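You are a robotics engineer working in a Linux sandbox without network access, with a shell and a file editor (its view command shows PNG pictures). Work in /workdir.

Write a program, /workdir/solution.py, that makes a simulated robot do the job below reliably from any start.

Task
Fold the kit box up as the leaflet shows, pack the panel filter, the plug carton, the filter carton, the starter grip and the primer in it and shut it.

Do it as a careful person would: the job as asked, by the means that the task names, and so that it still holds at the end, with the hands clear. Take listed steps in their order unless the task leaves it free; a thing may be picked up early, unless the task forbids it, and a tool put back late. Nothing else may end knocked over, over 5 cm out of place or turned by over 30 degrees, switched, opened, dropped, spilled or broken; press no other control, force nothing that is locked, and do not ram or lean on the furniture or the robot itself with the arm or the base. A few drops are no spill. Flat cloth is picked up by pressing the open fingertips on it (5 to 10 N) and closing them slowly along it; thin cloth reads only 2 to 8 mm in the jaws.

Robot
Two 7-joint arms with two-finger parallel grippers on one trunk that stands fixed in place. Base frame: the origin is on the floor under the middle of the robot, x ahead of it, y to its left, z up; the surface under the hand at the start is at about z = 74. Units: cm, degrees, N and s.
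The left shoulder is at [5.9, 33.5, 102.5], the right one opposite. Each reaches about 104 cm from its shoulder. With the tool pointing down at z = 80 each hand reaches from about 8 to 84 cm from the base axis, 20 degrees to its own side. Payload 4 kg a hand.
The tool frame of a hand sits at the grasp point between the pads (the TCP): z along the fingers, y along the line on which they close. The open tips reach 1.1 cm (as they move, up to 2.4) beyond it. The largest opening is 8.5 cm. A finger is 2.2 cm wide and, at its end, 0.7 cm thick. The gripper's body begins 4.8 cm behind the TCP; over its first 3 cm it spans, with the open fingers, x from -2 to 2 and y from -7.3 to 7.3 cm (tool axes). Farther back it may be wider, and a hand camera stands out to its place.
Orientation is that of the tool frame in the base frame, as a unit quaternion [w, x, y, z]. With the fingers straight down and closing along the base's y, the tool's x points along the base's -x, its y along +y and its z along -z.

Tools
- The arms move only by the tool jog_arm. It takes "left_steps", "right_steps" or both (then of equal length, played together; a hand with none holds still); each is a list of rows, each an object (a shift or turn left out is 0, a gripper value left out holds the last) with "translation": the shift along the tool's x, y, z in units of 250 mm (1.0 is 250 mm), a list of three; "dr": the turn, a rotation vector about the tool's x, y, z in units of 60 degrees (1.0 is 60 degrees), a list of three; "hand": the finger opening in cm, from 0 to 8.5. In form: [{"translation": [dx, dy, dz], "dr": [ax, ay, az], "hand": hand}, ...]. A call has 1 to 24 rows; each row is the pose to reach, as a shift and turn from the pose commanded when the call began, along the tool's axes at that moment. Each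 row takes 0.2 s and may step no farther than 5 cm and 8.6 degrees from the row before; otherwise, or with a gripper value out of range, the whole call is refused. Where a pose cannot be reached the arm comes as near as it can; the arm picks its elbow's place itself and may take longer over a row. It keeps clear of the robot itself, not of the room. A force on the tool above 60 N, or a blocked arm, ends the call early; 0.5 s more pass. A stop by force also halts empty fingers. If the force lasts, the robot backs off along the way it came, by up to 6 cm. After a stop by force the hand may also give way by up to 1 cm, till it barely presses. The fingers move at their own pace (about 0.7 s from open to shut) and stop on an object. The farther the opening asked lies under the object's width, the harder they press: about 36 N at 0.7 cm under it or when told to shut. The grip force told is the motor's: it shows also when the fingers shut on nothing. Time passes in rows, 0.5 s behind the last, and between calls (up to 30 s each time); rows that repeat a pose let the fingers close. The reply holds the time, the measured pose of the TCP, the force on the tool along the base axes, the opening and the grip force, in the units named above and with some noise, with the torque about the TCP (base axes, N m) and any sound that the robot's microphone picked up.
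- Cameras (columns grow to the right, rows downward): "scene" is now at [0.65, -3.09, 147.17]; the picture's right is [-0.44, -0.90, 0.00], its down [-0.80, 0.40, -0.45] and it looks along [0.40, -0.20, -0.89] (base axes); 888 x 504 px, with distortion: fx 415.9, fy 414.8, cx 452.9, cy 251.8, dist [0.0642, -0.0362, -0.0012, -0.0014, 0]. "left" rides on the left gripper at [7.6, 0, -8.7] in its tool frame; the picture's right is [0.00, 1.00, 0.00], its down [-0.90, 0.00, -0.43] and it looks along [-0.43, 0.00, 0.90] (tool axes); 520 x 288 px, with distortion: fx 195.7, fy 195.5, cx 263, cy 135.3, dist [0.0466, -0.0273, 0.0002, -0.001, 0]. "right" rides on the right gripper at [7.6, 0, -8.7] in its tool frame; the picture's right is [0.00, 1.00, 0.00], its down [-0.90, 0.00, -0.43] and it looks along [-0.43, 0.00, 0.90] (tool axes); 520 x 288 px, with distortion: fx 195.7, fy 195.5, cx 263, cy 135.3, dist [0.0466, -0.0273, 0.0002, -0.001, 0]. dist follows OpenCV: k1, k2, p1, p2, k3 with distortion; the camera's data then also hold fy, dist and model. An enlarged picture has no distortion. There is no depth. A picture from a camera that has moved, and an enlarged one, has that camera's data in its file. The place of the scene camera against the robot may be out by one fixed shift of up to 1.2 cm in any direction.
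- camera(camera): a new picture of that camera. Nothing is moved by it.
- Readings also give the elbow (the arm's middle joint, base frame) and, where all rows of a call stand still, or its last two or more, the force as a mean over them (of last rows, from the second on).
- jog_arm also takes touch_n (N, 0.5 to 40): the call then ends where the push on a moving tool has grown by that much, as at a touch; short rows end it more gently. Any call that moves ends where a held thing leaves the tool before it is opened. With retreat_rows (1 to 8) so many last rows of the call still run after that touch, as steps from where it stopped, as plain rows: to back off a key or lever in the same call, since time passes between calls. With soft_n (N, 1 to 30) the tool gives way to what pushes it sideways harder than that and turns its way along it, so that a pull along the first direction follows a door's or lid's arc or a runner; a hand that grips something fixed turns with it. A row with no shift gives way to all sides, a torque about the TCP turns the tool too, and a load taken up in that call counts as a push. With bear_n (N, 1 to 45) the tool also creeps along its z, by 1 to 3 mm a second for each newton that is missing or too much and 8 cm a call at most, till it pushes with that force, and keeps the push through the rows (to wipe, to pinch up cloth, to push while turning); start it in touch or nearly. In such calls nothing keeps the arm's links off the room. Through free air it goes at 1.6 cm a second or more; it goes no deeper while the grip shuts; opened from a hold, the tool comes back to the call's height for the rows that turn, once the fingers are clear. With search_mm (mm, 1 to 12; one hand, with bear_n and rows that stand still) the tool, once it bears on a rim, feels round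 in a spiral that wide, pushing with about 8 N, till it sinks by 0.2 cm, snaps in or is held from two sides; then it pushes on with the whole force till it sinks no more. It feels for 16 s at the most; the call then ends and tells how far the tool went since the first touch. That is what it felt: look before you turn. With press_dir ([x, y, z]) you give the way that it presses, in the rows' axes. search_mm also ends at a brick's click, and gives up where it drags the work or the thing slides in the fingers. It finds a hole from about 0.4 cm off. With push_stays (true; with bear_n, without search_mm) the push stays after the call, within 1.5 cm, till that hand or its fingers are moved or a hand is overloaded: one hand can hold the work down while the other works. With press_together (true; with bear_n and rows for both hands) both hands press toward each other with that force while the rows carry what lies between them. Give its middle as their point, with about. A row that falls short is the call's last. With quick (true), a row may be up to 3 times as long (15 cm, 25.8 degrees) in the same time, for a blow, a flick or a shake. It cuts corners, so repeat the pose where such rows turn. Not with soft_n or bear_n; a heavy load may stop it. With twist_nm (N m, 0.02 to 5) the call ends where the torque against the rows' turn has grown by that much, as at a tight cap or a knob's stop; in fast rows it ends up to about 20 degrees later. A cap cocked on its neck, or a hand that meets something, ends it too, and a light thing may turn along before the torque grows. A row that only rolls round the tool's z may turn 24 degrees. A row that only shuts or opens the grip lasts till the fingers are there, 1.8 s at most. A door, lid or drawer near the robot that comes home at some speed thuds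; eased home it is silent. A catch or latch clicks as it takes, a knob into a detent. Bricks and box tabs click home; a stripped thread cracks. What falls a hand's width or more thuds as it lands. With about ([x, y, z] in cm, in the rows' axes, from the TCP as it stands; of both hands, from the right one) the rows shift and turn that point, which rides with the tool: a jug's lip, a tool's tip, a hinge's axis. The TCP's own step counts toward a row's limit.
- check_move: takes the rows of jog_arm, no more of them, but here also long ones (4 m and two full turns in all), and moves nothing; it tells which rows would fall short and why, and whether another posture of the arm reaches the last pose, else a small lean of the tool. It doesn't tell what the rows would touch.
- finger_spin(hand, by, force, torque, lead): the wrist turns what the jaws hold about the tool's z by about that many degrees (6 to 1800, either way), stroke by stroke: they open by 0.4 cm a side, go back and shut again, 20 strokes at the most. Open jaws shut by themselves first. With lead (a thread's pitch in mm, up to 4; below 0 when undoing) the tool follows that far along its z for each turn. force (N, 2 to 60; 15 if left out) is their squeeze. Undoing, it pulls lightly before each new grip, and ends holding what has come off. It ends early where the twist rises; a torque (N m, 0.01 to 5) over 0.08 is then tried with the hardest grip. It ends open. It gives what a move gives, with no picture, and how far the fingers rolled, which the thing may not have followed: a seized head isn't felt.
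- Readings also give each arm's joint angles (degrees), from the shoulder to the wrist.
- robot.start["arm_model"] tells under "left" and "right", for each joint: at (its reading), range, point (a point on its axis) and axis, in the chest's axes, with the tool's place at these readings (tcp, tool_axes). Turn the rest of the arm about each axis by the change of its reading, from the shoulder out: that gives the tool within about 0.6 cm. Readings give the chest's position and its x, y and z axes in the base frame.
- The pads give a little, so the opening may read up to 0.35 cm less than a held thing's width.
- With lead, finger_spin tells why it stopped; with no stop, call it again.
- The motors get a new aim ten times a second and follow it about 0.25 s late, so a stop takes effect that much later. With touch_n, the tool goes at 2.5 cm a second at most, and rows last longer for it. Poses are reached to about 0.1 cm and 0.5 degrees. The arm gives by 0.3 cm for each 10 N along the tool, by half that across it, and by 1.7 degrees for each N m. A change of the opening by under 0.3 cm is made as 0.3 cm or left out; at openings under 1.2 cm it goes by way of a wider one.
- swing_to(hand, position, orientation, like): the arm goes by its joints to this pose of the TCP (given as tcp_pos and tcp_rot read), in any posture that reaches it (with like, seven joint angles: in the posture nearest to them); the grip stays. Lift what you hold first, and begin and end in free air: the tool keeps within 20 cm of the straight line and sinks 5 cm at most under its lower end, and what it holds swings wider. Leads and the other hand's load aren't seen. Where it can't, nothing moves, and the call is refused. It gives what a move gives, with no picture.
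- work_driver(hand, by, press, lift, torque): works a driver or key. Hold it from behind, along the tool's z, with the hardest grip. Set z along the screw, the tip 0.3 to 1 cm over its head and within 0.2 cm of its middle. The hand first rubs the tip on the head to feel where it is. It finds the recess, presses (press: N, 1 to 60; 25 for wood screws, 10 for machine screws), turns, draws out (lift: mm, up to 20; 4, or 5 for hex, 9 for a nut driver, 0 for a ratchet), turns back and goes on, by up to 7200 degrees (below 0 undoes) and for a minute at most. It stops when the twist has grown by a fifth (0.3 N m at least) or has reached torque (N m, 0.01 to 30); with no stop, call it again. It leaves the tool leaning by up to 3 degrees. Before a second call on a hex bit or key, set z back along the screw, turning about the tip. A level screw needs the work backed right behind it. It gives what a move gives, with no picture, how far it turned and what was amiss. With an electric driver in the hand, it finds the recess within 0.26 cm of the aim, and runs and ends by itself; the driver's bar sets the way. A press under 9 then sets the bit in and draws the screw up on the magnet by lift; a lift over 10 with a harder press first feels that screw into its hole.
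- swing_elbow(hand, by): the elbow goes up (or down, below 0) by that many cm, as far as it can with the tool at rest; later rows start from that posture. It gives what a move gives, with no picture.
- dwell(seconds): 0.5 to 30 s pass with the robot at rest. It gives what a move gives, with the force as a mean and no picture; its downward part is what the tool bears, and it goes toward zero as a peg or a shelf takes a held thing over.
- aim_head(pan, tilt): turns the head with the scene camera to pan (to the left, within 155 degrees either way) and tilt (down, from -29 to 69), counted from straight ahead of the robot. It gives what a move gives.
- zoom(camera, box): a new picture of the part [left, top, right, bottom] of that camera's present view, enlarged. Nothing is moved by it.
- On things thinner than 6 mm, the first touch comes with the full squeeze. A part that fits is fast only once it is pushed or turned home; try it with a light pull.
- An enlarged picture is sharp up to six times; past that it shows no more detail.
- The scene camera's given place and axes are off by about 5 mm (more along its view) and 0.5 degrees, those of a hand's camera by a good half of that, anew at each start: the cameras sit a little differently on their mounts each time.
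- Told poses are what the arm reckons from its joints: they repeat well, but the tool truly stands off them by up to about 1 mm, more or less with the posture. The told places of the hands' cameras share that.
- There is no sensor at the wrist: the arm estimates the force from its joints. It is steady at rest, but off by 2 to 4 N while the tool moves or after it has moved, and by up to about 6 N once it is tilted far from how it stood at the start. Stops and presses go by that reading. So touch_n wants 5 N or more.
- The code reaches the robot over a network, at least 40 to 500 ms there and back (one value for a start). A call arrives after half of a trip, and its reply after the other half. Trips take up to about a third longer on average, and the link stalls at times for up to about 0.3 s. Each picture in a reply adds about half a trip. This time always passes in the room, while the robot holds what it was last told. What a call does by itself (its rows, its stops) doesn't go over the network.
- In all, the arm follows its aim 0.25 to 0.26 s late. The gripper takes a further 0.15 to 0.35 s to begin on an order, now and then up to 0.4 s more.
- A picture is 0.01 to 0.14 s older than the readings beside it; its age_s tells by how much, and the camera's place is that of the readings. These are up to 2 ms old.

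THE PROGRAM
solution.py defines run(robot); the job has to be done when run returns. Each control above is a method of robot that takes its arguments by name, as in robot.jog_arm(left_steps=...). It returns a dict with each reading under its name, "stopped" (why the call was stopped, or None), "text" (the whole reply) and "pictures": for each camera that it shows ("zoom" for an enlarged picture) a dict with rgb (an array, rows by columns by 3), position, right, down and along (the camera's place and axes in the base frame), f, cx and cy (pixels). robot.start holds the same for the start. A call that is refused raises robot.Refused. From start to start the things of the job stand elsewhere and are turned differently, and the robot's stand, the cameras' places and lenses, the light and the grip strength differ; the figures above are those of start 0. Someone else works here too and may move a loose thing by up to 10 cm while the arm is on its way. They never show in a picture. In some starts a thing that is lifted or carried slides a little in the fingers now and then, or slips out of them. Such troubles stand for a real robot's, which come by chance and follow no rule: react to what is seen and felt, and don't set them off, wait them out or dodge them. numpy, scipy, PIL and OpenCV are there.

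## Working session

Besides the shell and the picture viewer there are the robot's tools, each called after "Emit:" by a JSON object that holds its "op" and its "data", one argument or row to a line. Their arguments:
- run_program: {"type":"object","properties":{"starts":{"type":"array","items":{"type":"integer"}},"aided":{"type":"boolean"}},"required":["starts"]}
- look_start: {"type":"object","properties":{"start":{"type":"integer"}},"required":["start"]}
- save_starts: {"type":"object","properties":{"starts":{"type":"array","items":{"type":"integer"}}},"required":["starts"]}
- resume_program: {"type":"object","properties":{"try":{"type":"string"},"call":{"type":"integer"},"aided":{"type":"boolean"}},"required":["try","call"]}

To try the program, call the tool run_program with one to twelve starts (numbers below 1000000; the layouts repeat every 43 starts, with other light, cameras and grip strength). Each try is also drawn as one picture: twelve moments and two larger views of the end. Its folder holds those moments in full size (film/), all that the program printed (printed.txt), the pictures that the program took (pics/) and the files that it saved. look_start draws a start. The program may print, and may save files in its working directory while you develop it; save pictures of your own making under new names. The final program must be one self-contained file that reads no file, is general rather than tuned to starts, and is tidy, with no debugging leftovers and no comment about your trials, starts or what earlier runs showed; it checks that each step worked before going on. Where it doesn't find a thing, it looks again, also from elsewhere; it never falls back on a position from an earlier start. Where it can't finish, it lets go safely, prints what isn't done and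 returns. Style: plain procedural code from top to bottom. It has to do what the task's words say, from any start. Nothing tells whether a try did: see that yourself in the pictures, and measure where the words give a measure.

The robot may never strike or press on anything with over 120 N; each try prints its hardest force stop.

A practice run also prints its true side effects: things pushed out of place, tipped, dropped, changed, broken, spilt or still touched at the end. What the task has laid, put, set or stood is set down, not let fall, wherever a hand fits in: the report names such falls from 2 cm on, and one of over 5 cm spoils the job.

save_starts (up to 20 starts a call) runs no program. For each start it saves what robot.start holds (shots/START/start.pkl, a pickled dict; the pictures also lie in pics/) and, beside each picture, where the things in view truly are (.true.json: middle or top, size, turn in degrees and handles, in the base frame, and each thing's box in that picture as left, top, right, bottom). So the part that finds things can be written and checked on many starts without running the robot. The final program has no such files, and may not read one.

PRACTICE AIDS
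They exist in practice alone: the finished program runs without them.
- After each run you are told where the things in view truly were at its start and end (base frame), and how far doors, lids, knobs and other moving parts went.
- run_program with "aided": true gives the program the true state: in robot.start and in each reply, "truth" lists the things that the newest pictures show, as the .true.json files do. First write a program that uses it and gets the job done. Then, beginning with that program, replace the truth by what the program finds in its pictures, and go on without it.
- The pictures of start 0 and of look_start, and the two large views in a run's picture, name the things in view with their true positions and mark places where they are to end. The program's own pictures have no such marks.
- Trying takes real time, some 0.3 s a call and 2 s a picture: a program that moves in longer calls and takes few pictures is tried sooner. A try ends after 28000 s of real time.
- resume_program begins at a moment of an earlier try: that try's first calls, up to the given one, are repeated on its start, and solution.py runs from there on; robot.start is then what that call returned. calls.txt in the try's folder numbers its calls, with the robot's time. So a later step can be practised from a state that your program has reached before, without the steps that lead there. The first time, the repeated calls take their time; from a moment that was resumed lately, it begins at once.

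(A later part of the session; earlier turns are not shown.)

View /workdir/tmp/m2.png

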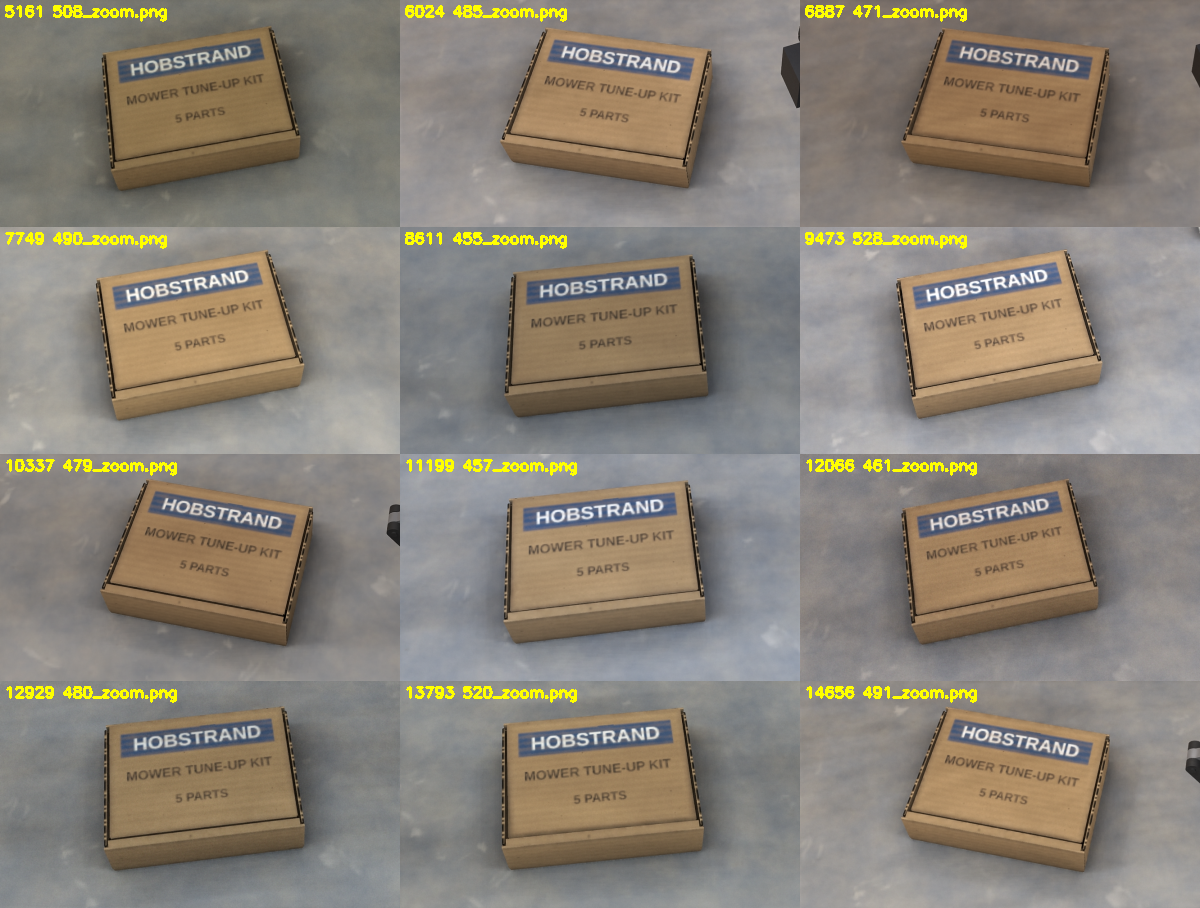

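View /workdir/tmp/m3.png

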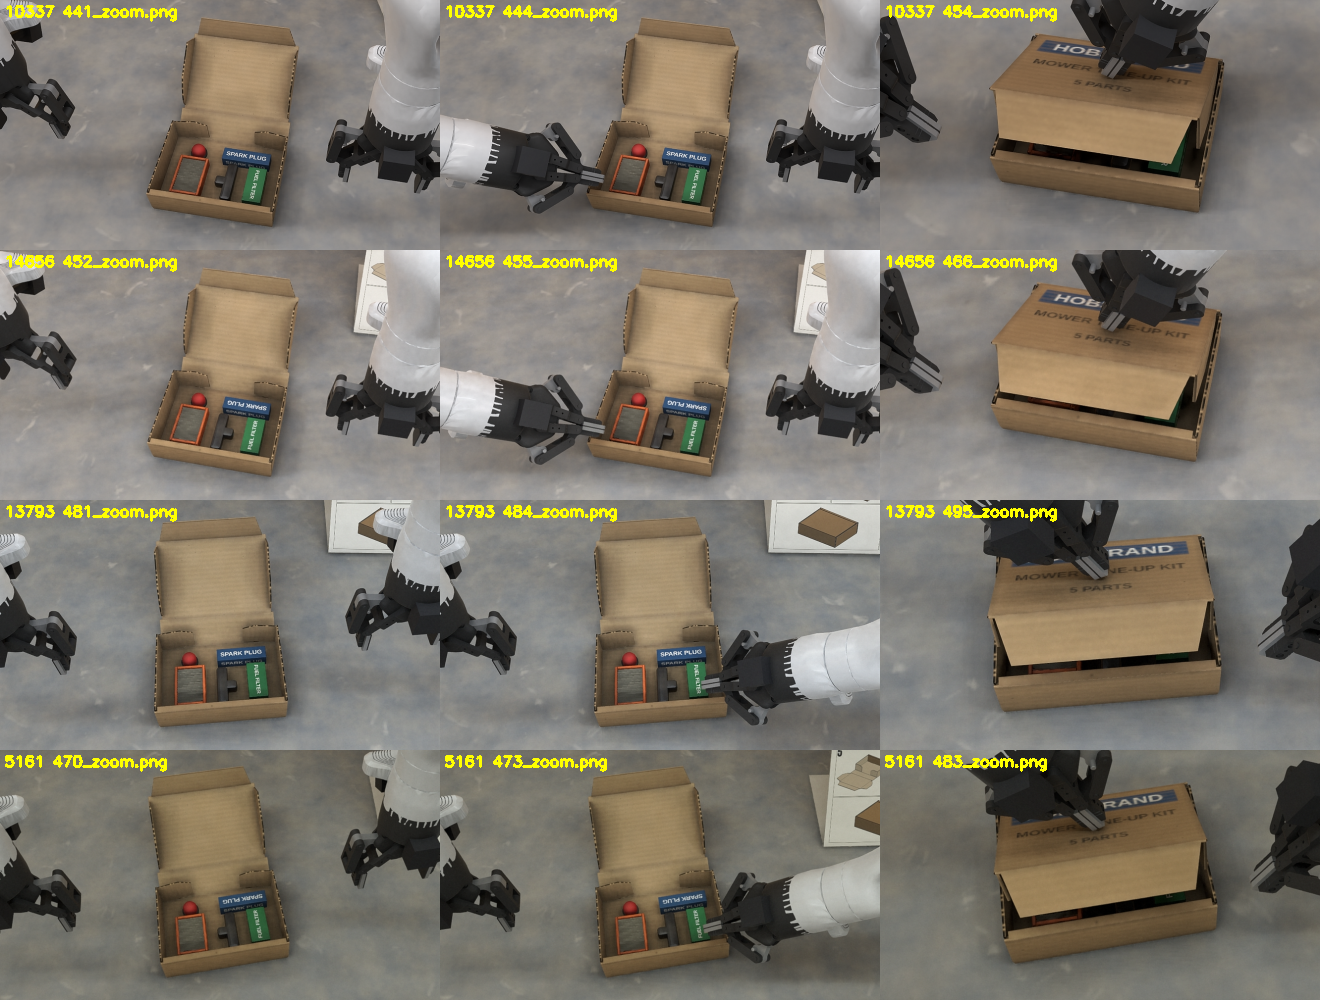

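Emit:
{"op": "run_program", "data": {
  "starts": [21500,22362,23241,24102,24948,25810,26672,27535,28398,29260,30124,30987]
}}

```text
start 21500: the program ran to its end; ended at 830 s after 424 calls; force stops 0; side effects: none; picture: runs/101_start21500/film.png
truly, at the start (base frame, cm): kit box middle [55.0, -4.2, 74.1], turned -86.0 degrees; panel filter middle [71.6, 16.7, 75.0], turned -123.0 degrees; kit box inside top [55.1, -4.2, 74.3], turned -86.0 degrees; plug carton middle [31.6, 13.5, 75.1], turned -118.0 degrees; filter carton middle [60.3, -26.2, 75.1], turned -30.0 degrees; starter grip middle [36.2, -39.3, 74.9], turned 13.0 degrees; primer middle [56.4, 20.5, 75.1], turned -22.0 degrees; kit box right front ear middle [46.0, -16.8, 74.1], turned to -0.0 degrees (shut 90.0, open 0.0); kit box right side middle [55.7, -16.3, 74.1], turned to 0.0 degrees (shut 90.0, open 0.0); kit box left side middle [54.2, 7.9, 74.1], turned to 0.0 degrees (shut 90.0, open 0.0); kit box left front ear middle [44.5, 7.3, 74.1], turned to -0.0 degrees (shut 90.0, open 0.0); kit box right back ear middle [65.2, -15.7, 74.1], turned to 0.0 degrees (shut 90.0, open 0.0); kit box front wall middle [45.3, -4.8, 74.1], turned to -0.0 degrees (shut 90.0, open 0.0); kit box left back ear middle [63.8, 8.5, 74.1], turned to 0.0 degrees (shut 90.0, open 0.0); kit box wall top middle [42.6, -4.9, 74.1], turned to -0.0 degrees (shut 90.0, open 0.0); kit box inner wall middle [39.8, -5.1, 74.1], turned to -0.0 degrees (shut 90.0, open 0.0)
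truly, at the end (base frame, cm): kit box middle [44.1, -3.9, 74.1], turned -102.0 degrees; kit box inside top [44.3, -4.0, 74.3], turned -102.0 degrees; kit box right side middle [42.1, -13.4, 76.6], turned to 89.5 degrees (shut 90.0, open 0.0); kit box left side middle [46.1, 5.5, 76.6], turned to 89.5 degrees (shut 90.0, open 0.0); kit box right lid wing middle [42.7, -13.1, 77.0], turned to 89.2 degrees (shut 90.0, open 0.0); kit box left lid wing middle [46.5, 5.0, 77.0], turned to 89.7 degrees (shut 90.0, open 0.0); kit box left front ear middle [38.8, 4.1, 76.6], turned to 89.6 degrees (shut 90.0, open 0.0); kit box right front ear middle [36.1, -9.1, 76.6], turned to 89.6 degrees (shut 90.0, open 0.0); kit box right back ear middle [49.4, -12.1, 76.6], turned to 89.8 degrees (shut 90.0, open 0.0); kit box left back ear middle [52.3, 1.4, 76.6], turned to 89.8 degrees (shut 90.0, open 0.0); kit box wall top middle [37.4, -2.5, 79.1], turned to 74.3 degrees (shut 90.0, open 0.0); kit box lid middle [44.8, -4.1, 78.9], turned to 94.0 degrees (shut 90.0, open 0.0); kit box inner wall middle [37.8, -2.6, 76.8], turned to 104.6 degrees (shut 90.0, open 0.0); kit box lid flap middle [38.3, -2.7, 76.7], turned to 85.7 degrees (shut 90.0, open 0.0); kit box front wall middle [37.1, -2.5, 76.6], turned to 89.7 degrees (shut 90.0, open 0.0); kit box back wall middle [51.3, -5.4, 76.6], turned to 87.5 degrees (shut 90.0, open 0.0)
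truly, parts that move: kit box right front ear turns from 90 (shut) to 0 (open) degrees: -0 at the start, -31.6 to 157.2 on the way, 89.6 at the end; kit box right side turns from 90 (shut) to 0 (open) degrees: 0 at the start, 0 to 148.3 on the way, 89.5 at the end; kit box left side turns from 90 (shut) to 0 (open) degrees: 0 at the start, 0 to 148.7 on the way, 89.5 at the end; kit box left front ear turns from 90 (shut) to 0 (open) degrees: -0 at the start, -33.2 to 156.7 on the way, 89.6 at the end; kit box right back ear turns from 90 (shut) to 0 (open) degrees: 0 at the start, -31.5 to 157.1 on the way, 89.8 at the end; kit box front wall turns from 90 (shut) to 0 (open) degrees: -0 at the start, -0.1 to 91.5 on the way, 89.7 at the end; kit box left back ear turns from 90 (shut) to 0 (open) degrees: 0 at the start, -33.2 to 155.5 on the way, 89.8 at the end; kit box wall top turns from 90 (shut) to 0 (open) degrees: -0 at the start, -0 to 79.5 on the way, 74.3 at the end
Trouble on the way to pack the plug carton: the plug carton slipped out of the hand.
The kit box is folded, packed and shut.

start 22362: the program ran to its end; ended at 851 s after 426 calls; force stops 0; side effects: none; picture: runs/101_start22362/film.png
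truly, at the start (base frame, cm): kit box middle [54.0, 11.9, 74.1], turned -84.0 degrees; panel filter middle [49.1, 41.2, 75.0], turned 125.0 degrees; kit box inside top [54.1, 11.9, 74.3], turned -84.0 degrees; plug carton middle [34.1, 39.3, 75.1], turned -94.0 degrees; filter carton middle [62.7, -11.9, 75.1], turned 114.0 degrees; starter grip middle [44.2, -11.7, 74.9], turned -49.0 degrees; primer middle [66.0, 34.6, 75.1], turned -49.0 degrees; kit box left side middle [52.8, 24.0, 74.1], turned to 0.0 degrees (shut 90.0, open 0.0); kit box left back ear middle [62.3, 24.9, 74.1], turned to 0.0 degrees (shut 90.0, open 0.0); kit box left front ear middle [43.1, 23.0, 74.1], turned to -0.0 degrees (shut 90.0, open 0.0); kit box right front ear middle [45.4, -1.1, 74.1], turned to -0.0 degrees (shut 90.0, open 0.0); kit box left lid wing middle [71.8, 24.7, 74.1], turned to 0.0 degrees (shut 90.0, open 0.0); kit box inner wall middle [38.9, 10.4, 74.1], turned to -0.0 degrees (shut 90.0, open 0.0); kit box wall top middle [41.6, 10.7, 74.1], turned to -0.0 degrees (shut 90.0, open 0.0); kit box front wall middle [44.4, 11.0, 74.1], turned to -0.0 degrees (shut 90.0, open 0.0); kit box right side middle [55.1, -0.2, 74.1], turned to 0.0 degrees (shut 90.0, open 0.0)
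truly, at the end (base frame, cm): kit box middle [45.1, 13.7, 74.1], turned -82.0 degrees; panel filter middle [43.3, 18.6, 75.3], turned -173.0 degrees; kit box inside top [45.2, 13.8, 74.3], turned -82.0 degrees; plug carton middle [49.2, 10.5, 75.4], turned -83.0 degrees; filter carton middle [44.5, 8.0, 75.4], turned 8.0 degrees; starter grip middle [44.0, 12.8, 75.2], turned -173.0 degrees; primer middle [48.5, 19.3, 75.4], turned -45.0 degrees; kit box left side middle [43.8, 23.3, 76.6], turned to 89.5 degrees (shut 90.0, open 0.0); kit box left lid wing middle [44.3, 22.9, 77.0], turned to 89.8 degrees (shut 90.0, open 0.0); kit box right side middle [46.3, 4.2, 76.6], turned to 89.5 degrees (shut 90.0, open 0.0); kit box right lid wing middle [46.7, 4.7, 77.0], turned to 89.2 degrees (shut 90.0, open 0.0); kit box right front ear middle [39.2, 6.2, 76.6], turned to 89.6 degrees (shut 90.0, open 0.0); kit box left front ear middle [37.4, 19.5, 76.6], turned to 89.6 degrees (shut 90.0, open 0.0); kit box left back ear middle [50.9, 21.5, 76.6], turned to 89.8 degrees (shut 90.0, open 0.0); kit box right back ear middle [52.8, 7.8, 76.6], turned to 89.8 degrees (shut 90.0, open 0.0); kit box wall top middle [38.3, 12.8, 79.1], turned to 75.8 degrees (shut 90.0, open 0.0)
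truly, parts that move: kit box left side turns from 90 (shut) to 0 (open) degrees: 0 at the start, 0 to 148.9 on the way, 89.5 at the end; kit box left back ear turns from 90 (shut) to 0 (open) degrees: 0 at the start, -33.7 to 156.5 on the way, 89.8 at the end; kit box left front ear turns from 90 (shut) to 0 (open) degrees: -0 at the start, -33.7 to 158.4 on the way, 89.6 at the end; kit box right front ear turns from 90 (shut) to 0 (open) degrees: -0 at the start, -33.2 to 156.4 on the way, 89.6 at the end; kit box left lid wing turns from 90 (shut) to 0 (open) degrees: 0 at the start, 0 to 171.8 on the way, 89.8 at the end; kit box inner wall turns from 90 (shut) to 0 (open) degrees: -0 at the start, -0 to 144 on the way, 103.2 at the end; kit box wall top turns from 90 (shut) to 0 (open) degrees: -0 at the start, -0 to 79.6 on the way, 75.8 at the end; kit box front wall turns from 90 (shut) to 0 (open) degrees: -0 at the start, -0 to 91.5 on the way, 89.6 at the end
The kit box is folded, packed and shut.

start 23241: the program ran to its end; ended at 990 s after 460 calls; force stops 0; side effects: none; picture: runs/101_start23241/film.png
truly, at the start (base frame, cm): kit box middle [59.1, -1.6, 74.1], turned -84.0 degrees; panel filter middle [53.7, 25.7, 75.0], turned 40.0 degrees; kit box inside top [59.2, -1.6, 74.3], turned -84.0 degrees; plug carton middle [40.0, 33.4, 75.1], turned -102.0 degrees; filter carton middle [62.3, -25.0, 75.1], turned -154.0 degrees; starter grip middle [41.6, -36.2, 74.9], turned -108.0 degrees; primer middle [37.0, 7.9, 75.1], turned 61.0 degrees; kit box right front ear middle [50.6, -14.6, 74.1], turned to -0.0 degrees (shut 90.0, open 0.0); kit box right side middle [60.3, -13.7, 74.1], turned to 0.0 degrees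 (shut 90.0, open 0.0); kit box wall top middle [46.7, -2.9, 74.1], turned to -0.0 degrees (shut 90.0, open 0.0); kit box inner wall middle [44.0, -3.2, 74.1], turned to -0.0 degrees (shut 90.0, open 0.0); kit box front wall middle [49.5, -2.6, 74.1], turned to -0.0 degrees (shut 90.0, open 0.0); kit box left front ear middle [48.1, 9.4, 74.1], turned to -0.0 degrees (shut 90.0, open 0.0); kit box right back ear middle [69.8, -12.7, 74.1], turned to 0.0 degrees (shut 90.0, open 0.0); kit box left side middle [57.8, 10.4, 74.1], turned to 0.0 degrees (shut 90.0, open 0.0); kit box back wall middle [68.6, -0.6, 74.1], turned to -0.0 degrees (shut 90.0, open 0.0)
truly, at the end (base frame, cm): kit box middle [44.2, -5.8, 74.1], turned -78.0 degrees; panel filter middle [41.8, -1.3, 75.3], turned 12.0 degrees; kit box inside top [44.4, -5.8, 74.3], turned -78.0 degrees; plug carton middle [48.6, -8.7, 75.4], turned -78.0 degrees; filter carton middle [44.1, -11.8, 75.4], turned -168.0 degrees; starter grip middle [43.3, -6.9, 75.2], turned -168.0 degrees; primer middle [47.2, -0.1, 75.4], turned -171.0 degrees; kit box left side middle [42.2, 3.7, 76.6], turned to 89.4 degrees (shut 90.0, open 0.0); kit box left lid wing middle [42.8, 3.3, 77.1], turned to 89.3 degrees (shut 90.0, open 0.0); kit box right side middle [46.2, -15.3, 76.6], turned to 89.4 degrees (shut 90.0, open 0.0); kit box right lid wing middle [46.6, -14.7, 77.1], turned to 89.1 degrees (shut 90.0, open 0.0); kit box left front ear middle [36.2, -0.6, 76.6], turned to 89.6 degrees (shut 90.0, open 0.0); kit box left back ear middle [49.5, 2.4, 76.6], turned to 89.7 degrees (shut 90.0, open 0.0); kit box right back ear middle [52.4, -11.2, 76.6], turned to 89.7 degrees (shut 90.0, open 0.0); kit box wall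 top middle [37.5, -7.2, 79.1], turned to 77.1 degrees (shut 90.0, open 0.0); kit box lid middle [44.9, -5.7, 78.9], turned to 93.7 degrees (shut 90.0, open 0.0)
truly, parts that move: kit box right front ear turns from 90 (shut) to 0 (open) degrees: -0 at the start, -29.6 to 156.8 on the way, 89.6 at the end; kit box right side turns from 90 (shut) to 0 (open) degrees: 0 at the start, 0 to 147.7 on the way, 89.4 at the end; kit box wall top turns from 90 (shut) to 0 (open) degrees: -0 at the start, -0 to 80.2 on the way, 77.1 at the end; kit box inner wall turns from 90 (shut) to 0 (open) degrees: -0 at the start, -0 to 143.5 on the way, 101.8 at the end; kit box front wall turns from 90 (shut) to 0 (open) degrees: -0 at the start, -0.1 to 91.2 on the way, 89.6 at the end; kit box left front ear turns from 90 (shut) to 0 (open) degrees: -0 at the start, -32.9 to 157.7 on the way, 89.6 at the end; kit box right back ear turns from 90 (shut) to 0 (open) degrees: 0 at the start, -29.6 to 155.9 on the way, 89.7 at the end; kit box left side turns from 90 (shut) to 0 (open) degrees: 0 at the start, 0 to 148.6 on the way, 89.4 at the end
Trouble on the way to pack the plug carton: the plug carton slipped out of the hand.
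Trouble on the way to pack the plug carton: the plug carton slipped out of the hand.
The kit box is folded, packed and shut.

start 24102: the program ran to its end; ended at 943 s after 492 calls; force stops 0; side effects: none; picture: runs/101_start24102/film.png
truly, at the start (base frame, cm): kit box middle [59.0, -6.2, 74.1], turned 95.0 degrees; panel filter middle [55.5, 29.8, 75.0], turned -156.0 degrees; kit box inside top [58.9, -6.2, 74.3], turned 95.0 degrees; plug carton middle [34.8, 15.2, 75.1], turned 26.0 degrees; filter carton middle [42.6, -27.6, 75.1], turned 56.0 degrees; starter grip middle [52.6, -28.5, 74.9], turned 95.0 degrees; primer middle [50.5, 22.1, 75.1], turned 140.0 degrees; kit box right back ear middle [48.5, 5.1, 74.1], turned to 0.0 degrees (shut 90.0, open 0.0); kit box right side middle [58.0, 5.9, 74.1], turned to 0.0 degrees (shut 90.0, open 0.0); kit box right lid wing middle [39.2, 3.3, 74.1], turned to 0.0 degrees (shut 90.0, open 0.0); kit box right front ear middle [67.7, 6.7, 74.1], turned to -0.0 degrees (shut 90.0, open 0.0); kit box left lid wing middle [41.0, -18.7, 74.1], turned to 0.0 degrees (shut 90.0, open 0.0); kit box left back ear middle [50.5, -19.0, 74.1], turned to 0.0 degrees (shut 90.0, open 0.0); kit box lid middle [40.4, -7.7, 74.1], turned to 0.0 degrees (shut 90.0, open 0.0); kit box back wall middle [49.4, -6.9, 74.1], turned to -0.0 degrees (shut 90.0, open 0.0); kit box lid flap middle [31.7, -8.4, 74.1], turned to 0.0 degrees (shut 90.0, open 0.0)
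truly, at the end (base frame, cm): kit box middle [44.1, -4.0, 74.1], turned -101.0 degrees; kit box inside top [44.2, -4.0, 74.3], turned -101.0 degrees; kit box right side middle [42.2, -13.4, 76.6], turned to 89.4 degrees (shut 90.0, open 0.0); kit box right lid wing middle [42.7, -13.1, 77.1], turned to 89.1 degrees (shut 90.0, open 0.0); kit box left side middle [45.9, 5.5, 76.6], turned to 89.4 degrees (shut 90.0, open 0.0); kit box left lid wing middle [46.3, 5.0, 77.1], turned to 89.2 degrees (shut 90.0, open 0.0); kit box left front ear middle [38.7, 4.0, 76.6], turned to 89.6 degrees (shut 90.0, open 0.0); kit box right front ear middle [36.0, -9.2, 76.6], turned to 89.6 degrees (shut 90.0, open 0.0); kit box right back ear middle [49.4, -12.1, 76.6], turned to 89.7 degrees (shut 90.0, open 0.0); kit box left back ear middle [52.1, 1.5, 76.6], turned to 89.7 degrees (shut 90.0, open 0.0); kit box wall top middle [37.3, -2.6, 79.1], turned to 75.2 degrees (shut 90.0, open 0.0); kit box lid middle [44.7, -4.1, 78.9], turned to 93.6 degrees (shut 90.0, open 0.0); kit box inner wall middle [37.7, -2.7, 76.8], turned to 103.7 degrees (shut 90.0, open 0.0); kit box lid flap middle [38.1, -2.8, 76.8], turned to 86.2 degrees (shut 90.0, open 0.0); kit box front wall middle [37.0, -2.6, 76.6], turned to 89.6 degrees (shut 90.0, open 0.0); kit box back wall middle [51.2, -5.4, 76.6], turned to 87.5 degrees (shut 90.0, open 0.0)
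truly, parts that move: kit box right back ear turns from 90 (shut) to 0 (open) degrees: 0 at the start, -29.2 to 156.6 on the way, 89.7 at the end; kit box right side turns from 90 (shut) to 0 (open) degrees: 0 at the start, 0 to 147.6 on the way, 89.4 at the end; kit box right lid wing turns from 90 (shut) to 0 (open) degrees: 0 at the start, 0 to 169.9 on the way, 89.1 at the end; kit box right front ear turns from 90 (shut) to 0 (open) degrees: -0 at the start, -29.2 to 155.6 on the way, 89.6 at the end; kit box left lid wing turns from 90 (shut) to 0 (open) degrees: 0 at the start, 0 to 171.1 on the way, 89.2 at the end; kit box left back ear turns from 90 (shut) to 0 (open) degrees: 0 at the start, -32.5 to 157.1 on the way, 89.7 at the end; kit box lid turns from 90 (shut) to 0 (open) degrees: 0 at the start, 0 to 93.6 on the way, 93.6 at the end; kit box back wall turns from 90 (shut) to 0 (open) degrees: -0 at the start, -0.2 to 90.5 on the way, 87.5 at the end
The kit box is folded, packed and shut.

start 24948: the program ran to its end; ended at 874 s after 409 calls; force stops 0; side effects: none; picture: runs/101_start24948/film.png
truly, at the start (base frame, cm): kit box middle [51.6, 1.3, 74.1], turned -98.0 degrees; panel filter middle [33.4, 17.4, 75.0], turned -75.0 degrees; kit box inside top [51.7, 1.3, 74.3], turned -98.0 degrees; plug carton middle [41.3, 29.7, 75.1], turned 160.0 degrees; filter carton middle [39.1, -18.4, 75.1], turned -40.0 degrees; starter grip middle [50.2, -21.3, 74.9], turned 74.0 degrees; primer middle [70.9, 31.8, 75.1], turned -144.0 degrees; kit box right side middle [49.9, -10.7, 74.1], turned to 0.0 degrees (shut 90.0, open 0.0); kit box right back ear middle [59.4, -12.0, 74.1], turned to 0.0 degrees (shut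 90.0, open 0.0); kit box right front ear middle [40.3, -9.4, 74.1], turned to -0.0 degrees (shut 90.0, open 0.0); kit box left front ear middle [43.6, 14.6, 74.1], turned to -0.0 degrees (shut 90.0, open 0.0); kit box left side middle [53.2, 13.3, 74.1], turned to 0.0 degrees (shut 90.0, open 0.0); kit box right lid wing middle [68.9, -12.2, 74.1], turned to 0.0 degrees (shut 90.0, open 0.0); kit box back wall middle [61.1, 0.0, 74.1], turned to -0.0 degrees (shut 90.0, open 0.0); kit box left back ear middle [62.7, 12.0, 74.1], turned to 0.0 degrees (shut 90.0, open 0.0); kit box front wall middle [42.0, 2.6, 74.1], turned to -0.0 degrees (shut 90.0, open 0.0)
truly, at the end (base frame, cm): kit box middle [44.4, -2.1, 74.1], turned -101.0 degrees; kit box inside top [44.5, -2.2, 74.3], turned -101.0 degrees; kit box right side middle [42.5, -11.6, 76.6], turned to 89.6 degrees (shut 90.0, open 0.0); kit box right lid wing middle [43.0, -11.3, 77.0], turned to 89.6 degrees (shut 90.0, open 0.0); kit box left side middle [46.3, 7.3, 76.6], turned to 89.6 degrees (shut 90.0, open 0.0); kit box left lid wing middle [46.6, 6.8, 77.0], turned to 89.5 degrees (shut 90.0, open 0.0); kit box right front ear middle [36.3, -7.4, 76.6], turned to 89.6 degrees (shut 90.0, open 0.0); kit box right back ear middle [49.7, -10.3, 76.6], turned to 89.8 degrees (shut 90.0, open 0.0); kit box left back ear middle [52.4, 3.3, 76.6], turned to 89.8 degrees (shut 90.0, open 0.0); kit box wall top middle [37.7, -0.8, 79.1], turned to 76.9 degrees (shut 90.0, open 0.0); kit box lid middle [45.1, -2.3, 78.8], turned to 94.4 degrees (shut 90.0, open 0.0); kit box inner wall middle [38.0, -0.9, 76.8], turned to 102.1 degrees (shut 90.0, open 0.0); kit box lid flap middle [38.5, -1.0, 76.6],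 turned to 85.3 degrees (shut 90.0, open 0.0); kit box front wall middle [37.3, -0.7, 76.6], turned to 89.6 degrees (shut 90.0, open 0.0); kit box back wall middle [51.5, -3.6, 76.6], turned to 87.6 degrees (shut 90.0, open 0.0)
truly, parts that move: kit box right side turns from 90 (shut) to 0 (open) degrees: 0 at the start, 0 to 148.9 on the way, 89.6 at the end; kit box right back ear turns from 90 (shut) to 0 (open) degrees: 0 at the start, -33.9 to 156 on the way, 89.8 at the end; kit box right front ear turns from 90 (shut) to 0 (open) degrees: -0 at the start, -34 to 158.3 on the way, 89.6 at the end; kit box left front ear turns from 90 (shut) to 0 (open) degrees: -0 at the start, -32.9 to 160.5 on the way, 89.6 at the end; kit box left side turns from 90 (shut) to 0 (open) degrees: 0 at the start, 0 to 148.6 on the way, 89.6 at the end; kit box right lid wing turns from 90 (shut) to 0 (open) degrees: 0 at the start, 0 to 170 on the way, 89.6 at the end; kit box back wall turns from 90 (shut) to 0 (open) degrees: -0 at the start, -0 to 90.5 on the way, 87.6 at the end; kit box left back ear turns from 90 (shut) to 0 (open) degrees: 0 at the start, -32.9 to 157.2 on the way, 89.8 at the end
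The kit box is folded, packed and shut.

start 25810: the program ran to its end; ended at 950 s after 419 calls; force stops 0; side effects: none; picture: runs/101_start25810/film.png
truly, at the start (base frame, cm): kit box middle [48.0, 0.8, 74.1], turned -106.0 degrees; panel filter middle [47.4, 31.4, 75.0], turned 40.0 degrees; kit box inside top [48.2, 0.8, 74.3], turned -106.0 degrees; plug carton middle [33.7, 25.1, 75.1], turned -148.0 degrees; filter carton middle [34.2, -16.8, 75.1], turned -175.0 degrees; starter grip middle [41.3, -28.7, 74.9], turned -166.0 degrees; primer middle [73.4, 16.4, 75.1], turned 166.0 degrees; kit box right back ear middle [54.0, -13.4, 74.1], turned to 0.0 degrees (shut 90.0, open 0.0); kit box right side middle [44.7, -10.8, 74.1], turned to 0.0 degrees (shut 90.0, open 0.0); kit box right lid wing middle [63.3, -15.0, 74.1], turned to 0.0 degrees (shut 90.0, open 0.0); kit box back wall middle [57.3, -1.8, 74.1], turned to -0.0 degrees (shut 90.0, open 0.0); kit box right front ear middle [35.4, -8.2, 74.1], turned to -0.0 degrees (shut 90.0, open 0.0); kit box lid middle [66.1, -4.3, 74.1], turned to -0.0 degrees (shut 90.0, open 0.0); kit box left front ear middle [41.9, 15.1, 74.1], turned to -0.0 degrees (shut 90.0, open 0.0); kit box left side middle [51.3, 12.5, 74.1], turned to 0.0 degrees (shut 90.0, open 0.0); kit box front wall middle [38.8, 3.4, 74.1], turned to -0.0 degrees (shut 90.0, open 0.0)
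truly, at the end (base frame, cm): kit box middle [44.1, -2.0, 74.1], turned -102.0 degrees; kit box inside top [44.3, -2.1, 74.3], turned -102.0 degrees; kit box right side middle [42.2, -11.5, 76.6], turned to 89.6 degrees (shut 90.0, open 0.0); kit box left side middle [46.1, 7.5, 76.6], turned to 89.6 degrees (shut 90.0, open 0.0); kit box right lid wing middle [42.7, -11.1, 77.0], turned to 89.3 degrees (shut 90.0, open 0.0); kit box left lid wing middle [46.4, 6.9, 77.0], turned to 89.6 degrees (shut 90.0, open 0.0); kit box left front ear middle [38.8, 6.0, 76.6], turned to 89.6 degrees (shut 90.0, open 0.0); kit box right front ear middle [36.1, -7.3, 76.6], turned to 89.6 degrees (shut 90.0, open 0.0); kit box right back ear middle [49.4, -10.2, 76.6], turned to 89.8 degrees (shut 90.0, open 0.0); kit box left back ear middle [52.2, 3.4, 76.6], turned to 89.7 degrees (shut 90.0, open 0.0); kit box wall top middle [37.4, -0.6, 79.1], turned to 74.4 degrees (shut 90.0, open 0.0); kit box lid middle [44.8, -2.2, 78.8], turned to 94.3 degrees (shut 90.0, open 0.0); kit box inner wall middle [37.8, -0.7, 76.8], turned to 104.5 degrees (shut 90.0, open 0.0); kit box front wall middle [37.1, -0.6, 76.6], turned to 89.7 degrees (shut 90.0, open 0.0); kit box lid flap middle [38.2, -0.8, 76.6], turned to 85.4 degrees (shut 90.0, open 0.0); kit box back wall middle [51.3, -3.5, 76.6], turned to 87.5 degrees (shut 90.0, open 0.0)
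truly, parts that move: kit box right back ear turns from 90 (shut) to 0 (open) degrees: 0 at the start, -31.7 to 156.2 on the way, 89.8 at the end; kit box right side turns from 90 (shut) to 0 (open) degrees: 0 at the start, 0 to 148.3 on the way, 89.6 at the end; kit box right lid wing turns from 90 (shut) to 0 (open) degrees: 0 at the start, 0 to 169.3 on the way, 89.3 at the end; kit box back wall turns from 90 (shut) to 0 (open) degrees: -0 at the start, -0.3 to 90.5 on the way, 87.5 at the end; kit box right front ear turns from 90 (shut) to 0 (open) degrees: -0 at the start, -31.7 to 157.6 on the way, 89.6 at the end; kit box lid turns from 90 (shut) to 0 (open) degrees: -0 at the start, -0 to 94.3 on the way, 94.3 at the end; kit box left front ear turns from 90 (shut) to 0 (open) degrees: -0 at the start, -33.7 to 157.6 on the way, 89.6 at the end; kit box left side turns from 90 (shut) to 0 (open) degrees: 0 at the start, 0 to 148.9 on the way, 89.6 at the end
The kit box is folded, packed and shut.

start 26672: the program ran to its end; ended at 951 s after 419 calls; force stops 0; side effects: none; picture: runs/101_start26672/film.png
truly, at the start (base frame, cm): kit box middle [45.2, 2.3, 74.1], turned -83.0 degrees; panel filter middle [39.1, 22.9, 75.0], turned -10.0 degrees; kit box inside top [45.4, 2.3, 74.3], turned -83.0 degrees; plug carton middle [49.2, 23.7, 75.1], turned -154.0 degrees; filter carton middle [32.0, -24.6, 75.1], turned -98.0 degrees; starter grip middle [69.1, -19.1, 74.9], turned 153.0 degrees; primer middle [29.1, 26.6, 75.1], turned 40.0 degrees; kit box right side middle [46.6, -9.7, 74.1], turned to 0.0 degrees (shut 90.0, open 0.0); kit box right back ear middle [56.1, -8.6, 74.1], turned to 0.0 degrees (shut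 90.0, open 0.0); kit box right front ear middle [37.0, -10.9, 74.1], turned to -0.0 degrees (shut 90.0, open 0.0); kit box right lid wing middle [65.4, -6.4, 74.1], turned to 0.0 degrees (shut 90.0, open 0.0); kit box back wall middle [54.8, 3.4, 74.1], turned to -0.0 degrees (shut 90.0, open 0.0); kit box left side middle [43.8, 14.3, 74.1], turned to 0.0 degrees (shut 90.0, open 0.0); kit box left front ear middle [34.1, 13.2, 74.1], turned to -0.0 degrees (shut 90.0, open 0.0); kit box front wall middle [35.6, 1.2, 74.1], turned to -0.0 degrees (shut 90.0, open 0.0); kit box lid middle [63.8, 4.5, 74.1], turned to -0.0 degrees (shut 90.0, open 0.0)
truly, at the end (base frame, cm): kit box middle [44.2, 5.9, 74.1], turned -78.0 degrees; panel filter middle [41.8, 10.6, 75.3], turned 12.0 degrees; kit box inside top [44.4, 5.9, 74.3], turned -78.0 degrees; plug carton middle [48.6, 3.0, 75.4], turned 102.0 degrees; filter carton middle [44.0, -0.1, 75.4], turned -168.0 degrees; starter grip middle [43.0, 4.9, 75.2], turned -168.0 degrees; primer middle [47.2, 11.8, 75.4], turned 50.0 degrees; kit box left side middle [42.2, 15.4, 76.6], turned to 89.5 degrees (shut 90.0, open 0.0); kit box right side middle [46.2, -3.6, 76.6], turned to 89.5 degrees (shut 90.0, open 0.0); kit box left lid wing middle [42.7, 15.0, 77.0], turned to 90.4 degrees (shut 90.0, open 0.0); kit box right lid wing middle [46.5, -3.0, 77.0], turned to 90.3 degrees (shut 90.0, open 0.0); kit box left front ear middle [36.1, 11.1, 76.6], turned to 89.6 degrees (shut 90.0, open 0.0); kit box right front ear middle [38.9, -2.1, 76.6], turned to 89.6 degrees (shut 90.0, open 0.0); kit box left back ear middle [49.4, 14.1, 76.6], turned to 89.8 degrees (shut 90.0, open 0.0); kit box right back ear middle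 [52.3, 0.5, 76.6], turned to 89.8 degrees (shut 90.0, open 0.0); kit box wall top middle [37.5, 4.5, 79.1], turned to 76.5 degrees (shut 90.0, open 0.0)
truly, parts that move: kit box right side turns from 90 (shut) to 0 (open) degrees: 0 at the start, 0 to 149 on the way, 89.5 at the end; kit box right back ear turns from 90 (shut) to 0 (open) degrees: 0 at the start, -34.2 to 154.5 on the way, 89.8 at the end; kit box right front ear turns from 90 (shut) to 0 (open) degrees: -0 at the start, -34.2 to 155.4 on the way, 89.6 at the end; kit box right lid wing turns from 90 (shut) to 0 (open) degrees: 0 at the start, 0 to 170.9 on the way, 90.3 at the end; kit box back wall turns from 90 (shut) to 0 (open) degrees: -0 at the start, -0.1 to 90.5 on the way, 88.5 at the end; kit box left side turns from 90 (shut) to 0 (open) degrees: 0 at the start, 0 to 150.3 on the way, 89.5 at the end; kit box left front ear turns from 90 (shut) to 0 (open) degrees: -0 at the start, -39 to 158.8 on the way, 89.6 at the end; kit box front wall turns from 90 (shut) to 0 (open) degrees: -0 at the start, -0.1 to 90.8 on the way, 89.6 at the end
The kit box is folded, packed and shut.

start 27535: the program ran to its end; ended at 890 s after 438 calls; force stops 0; side effects: none; picture: runs/101_start27535/film.png
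truly, at the start (base frame, cm): kit box middle [50.6, 5.1, 74.1], turned -83.0 degrees; panel filter middle [57.7, 34.3, 75.0], turned -54.0 degrees; kit box inside top [50.8, 5.1, 74.3], turned -83.0 degrees; plug carton middle [43.1, 24.7, 75.1], turned 172.0 degrees; filter carton middle [39.7, -20.2, 75.1], turned -86.0 degrees; starter grip middle [47.6, -35.5, 74.9], turned -176.0 degrees; primer middle [70.9, 36.2, 75.1], turned 173.0 degrees; kit box right side middle [52.0, -7.0, 74.1], turned to 0.0 degrees (shut 90.0, open 0.0); kit box left side middle [49.3, 17.1, 74.1], turned to 0.0 degrees (shut 90.0, open 0.0); kit box right front ear middle [42.3, -8.1, 74.1], turned to -0.0 degrees (shut 90.0, open 0.0); kit box right back ear middle [61.5, -5.9, 74.1], turned to 0.0 degrees (shut 90.0, open 0.0); kit box left back ear middle [58.8, 18.2, 74.1], turned to 0.0 degrees (shut 90.0, open 0.0); kit box left front ear middle [39.6, 16.0, 74.1], turned to -0.0 degrees (shut 90.0, open 0.0); kit box right lid wing middle [70.8, -3.7, 74.1], turned to 0.0 degrees (shut 90.0, open 0.0); kit box left lid wing middle [68.3, 18.2, 74.1], turned to 0.0 degrees (shut 90.0, open 0.0); kit box front wall middle [41.1, 4.0, 74.1], turned to -0.0 degrees (shut 90.0, open 0.0)
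truly, at the end (base frame, cm): kit box middle [47.3, 10.3, 74.1], turned -78.0 degrees; panel filter middle [45.0, 15.0, 75.3], turned 11.0 degrees; kit box inside top [47.5, 10.3, 74.3], turned -78.0 degrees; plug carton middle [51.9, 7.3, 75.4], turned 102.0 degrees; filter carton middle [47.0, 4.3, 75.4], turned -168.0 degrees; starter grip middle [46.2, 9.2, 75.2], turned -169.0 degrees; primer middle [50.5, 15.9, 75.4], turned -176.0 degrees; kit box left side middle [45.4, 19.7, 76.6], turned to 89.6 degrees (shut 90.0, open 0.0); kit box left lid wing middle [46.0, 19.4, 77.0], turned to 89.3 degrees (shut 90.0, open 0.0); kit box right side middle [49.3, 0.8, 76.6], turned to 89.6 degrees (shut 90.0, open 0.0); kit box right lid wing middle [49.6, 1.3, 77.0], turned to 90.3 degrees (shut 90.0, open 0.0); kit box right front ear middle [42.0, 2.3, 76.6], turned to 89.6 degrees (shut 90.0, open 0.0); kit box left front ear middle [39.3, 15.5, 76.6], turned to 89.6 degrees (shut 90.0, open 0.0); kit box left back ear middle [52.7, 18.4, 76.6], turned to 89.7 degrees (shut 90.0, open 0.0); kit box right back ear middle [55.4, 4.8, 76.6], turned to 89.8 degrees (shut 90.0, open 0.0); kit box wall top middle [40.6, 8.9, 79.1], turned to 74.8 degrees (shut 90.0, open 0.0)
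truly, parts that move: kit box right side turns from 90 (shut) to 0 (open) degrees: 0 at the start, 0 to 148.2 on the way, 89.6 at the end; kit box left side turns from 90 (shut) to 0 (open) degrees: 0 at the start, 0 to 149.6 on the way, 89.6 at the end; kit box right front ear turns from 90 (shut) to 0 (open) degrees: -0 at the start, -31.4 to 156.7 on the way, 89.6 at the end; kit box right back ear turns from 90 (shut) to 0 (open) degrees: 0 at the start, -31.4 to 153.6 on the way, 89.8 at the end; kit box left back ear turns from 90 (shut) to 0 (open) degrees: 0 at the start, -36.5 to 156.5 on the way, 89.7 at the end; kit box left front ear turns from 90 (shut) to 0 (open) degrees: -0 at the start, -36.5 to 157.9 on the way, 89.6 at the end; kit box right lid wing turns from 90 (shut) to 0 (open) degrees: 0 at the start, 0 to 172 on the way, 90.3 at the end; kit box left lid wing turns from 90 (shut) to 0 (open) degrees: 0 at the start, 0 to 169.8 on the way, 89.3 at the end
The kit box is folded, packed and shut.

start 28398: the program ran to its end; ended at 868 s after 433 calls; force stops 0; side effects: none; picture: runs/101_start28398/film.png
truly, at the start (base frame, cm): kit box middle [55.4, 5.0, 74.1], turned -106.0 degrees; panel filter middle [74.6, 24.8, 75.0], turned -171.0 degrees; kit box inside top [55.5, 5.0, 74.3], turned -106.0 degrees; plug carton middle [49.4, 33.9, 75.1], turned 68.0 degrees; filter carton middle [41.6, -14.5, 75.1], turned 39.0 degrees; starter grip middle [59.3, -21.7, 74.9], turned -157.0 degrees; primer middle [60.8, 23.0, 75.1], turned 135.0 degrees; kit box right front ear middle [42.6, -3.9, 74.1], turned to -0.0 degrees (shut 90.0, open 0.0); kit box right side middle [52.0, -6.6, 74.1], turned to 0.0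 degrees (shut 90.0, open 0.0); kit box left front ear middle [49.4, 19.4, 74.1], turned to -0.0 degrees (shut 90.0, open 0.0); kit box right back ear middle [61.2, -9.2, 74.1], turned to 0.0 degrees (shut 90.0, open 0.0); kit box front wall middle [46.1, 7.7, 74.1], turned to -0.0 degrees (shut 90.0, open 0.0); kit box wall top middle [43.4, 8.5, 74.1], turned to -0.0 degrees (shut 90.0, open 0.0); kit box left side middle [58.7, 16.7, 74.1], turned to 0.0 degrees (shut 90.0, open 0.0); kit box inner wall middle [40.8, 9.3, 74.1], turned to -0.0 degrees (shut 90.0, open 0.0); kit box back wall middle [64.6, 2.4, 74.1], turned to -0.0 degrees (shut 90.0, open 0.0)
truly, at the end (base frame, cm): kit box middle [46.3, 4.1, 74.1], turned -84.0 degrees; panel filter middle [44.3, 8.8, 75.3], turned -173.0 degrees; kit box inside top [46.4, 4.1, 74.3], turned -84.0 degrees; plug carton middle [50.3, 0.8, 75.4], turned 96.0 degrees; filter carton middle [45.5, -1.9, 75.4], turned 7.0 degrees; starter grip middle [44.8, 2.9, 75.2], turned -173.0 degrees; primer middle [49.7, 9.5, 75.4], turned 141.0 degrees; kit box left side middle [45.2, 13.7, 76.6], turned to 89.3 degrees (shut 90.0, open 0.0); kit box left lid wing middle [45.7, 13.3, 77.1], turned to 89.3 degrees (shut 90.0, open 0.0); kit box right side middle [47.4, -5.6, 76.6], turned to 89.3 degrees (shut 90.0, open 0.0); kit box right lid wing middle [47.7, -5.1, 77.1], turned to 89.4 degrees (shut 90.0, open 0.0); kit box right front ear middle [40.2, -3.4, 76.6], turned to 89.6 degrees (shut 90.0, open 0.0); kit box left front ear middle [38.7, 10.0, 76.6], turned to 89.6 degrees (shut 90.0, open 0.0); kit box left back ear middle [52.3, 11.7, 76.6], turned to 89.7 degrees (shut 90.0, open 0.0); kit box right back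 ear middle [53.8, -2.1, 76.6], turned to 89.8 degrees (shut 90.0, open 0.0); kit box wall top middle [39.5, 3.3, 79.2], turned to 73.9 degrees (shut 90.0, open 0.0)
truly, parts that move: kit box right front ear turns from 90 (shut) to 0 (open) degrees: -0 at the start, -33.6 to 156.4 on the way, 89.6 at the end; kit box right side turns from 90 (shut) to 0 (open) degrees: 0 at the start, 0 to 148.8 on the way, 89.3 at the end; kit box left front ear turns from 90 (shut) to 0 (open) degrees: -0 at the start, -31.5 to 157.8 on the way, 89.6 at the end; kit box right back ear turns from 90 (shut) to 0 (open) degrees: 0 at the start, -33.5 to 155.1 on the way, 89.8 at the end; kit box front wall turns from 90 (shut) to 0 (open) degrees: -0 at the start, -0 to 91.7 on the way, 89.7 at the end; kit box wall top turns from 90 (shut) to 0 (open) degrees: -0 at the start, -0 to 80.2 on the way, 73.9 at the end; kit box left side turns from 90 (shut) to 0 (open) degrees: 0 at the start, 0 to 148.3 on the way, 89.3 at the end; kit box inner wall turns from 90 (shut) to 0 (open) degrees: -0 at the start, -0 to 139.4 on the way, 104.9 at the end
The kit box is folded, packed and shut.

start 29260: the program ran to its end; ended at 938 s after 422 calls; force stops 0; side effects: none; picture: runs/101_start29260/film.png
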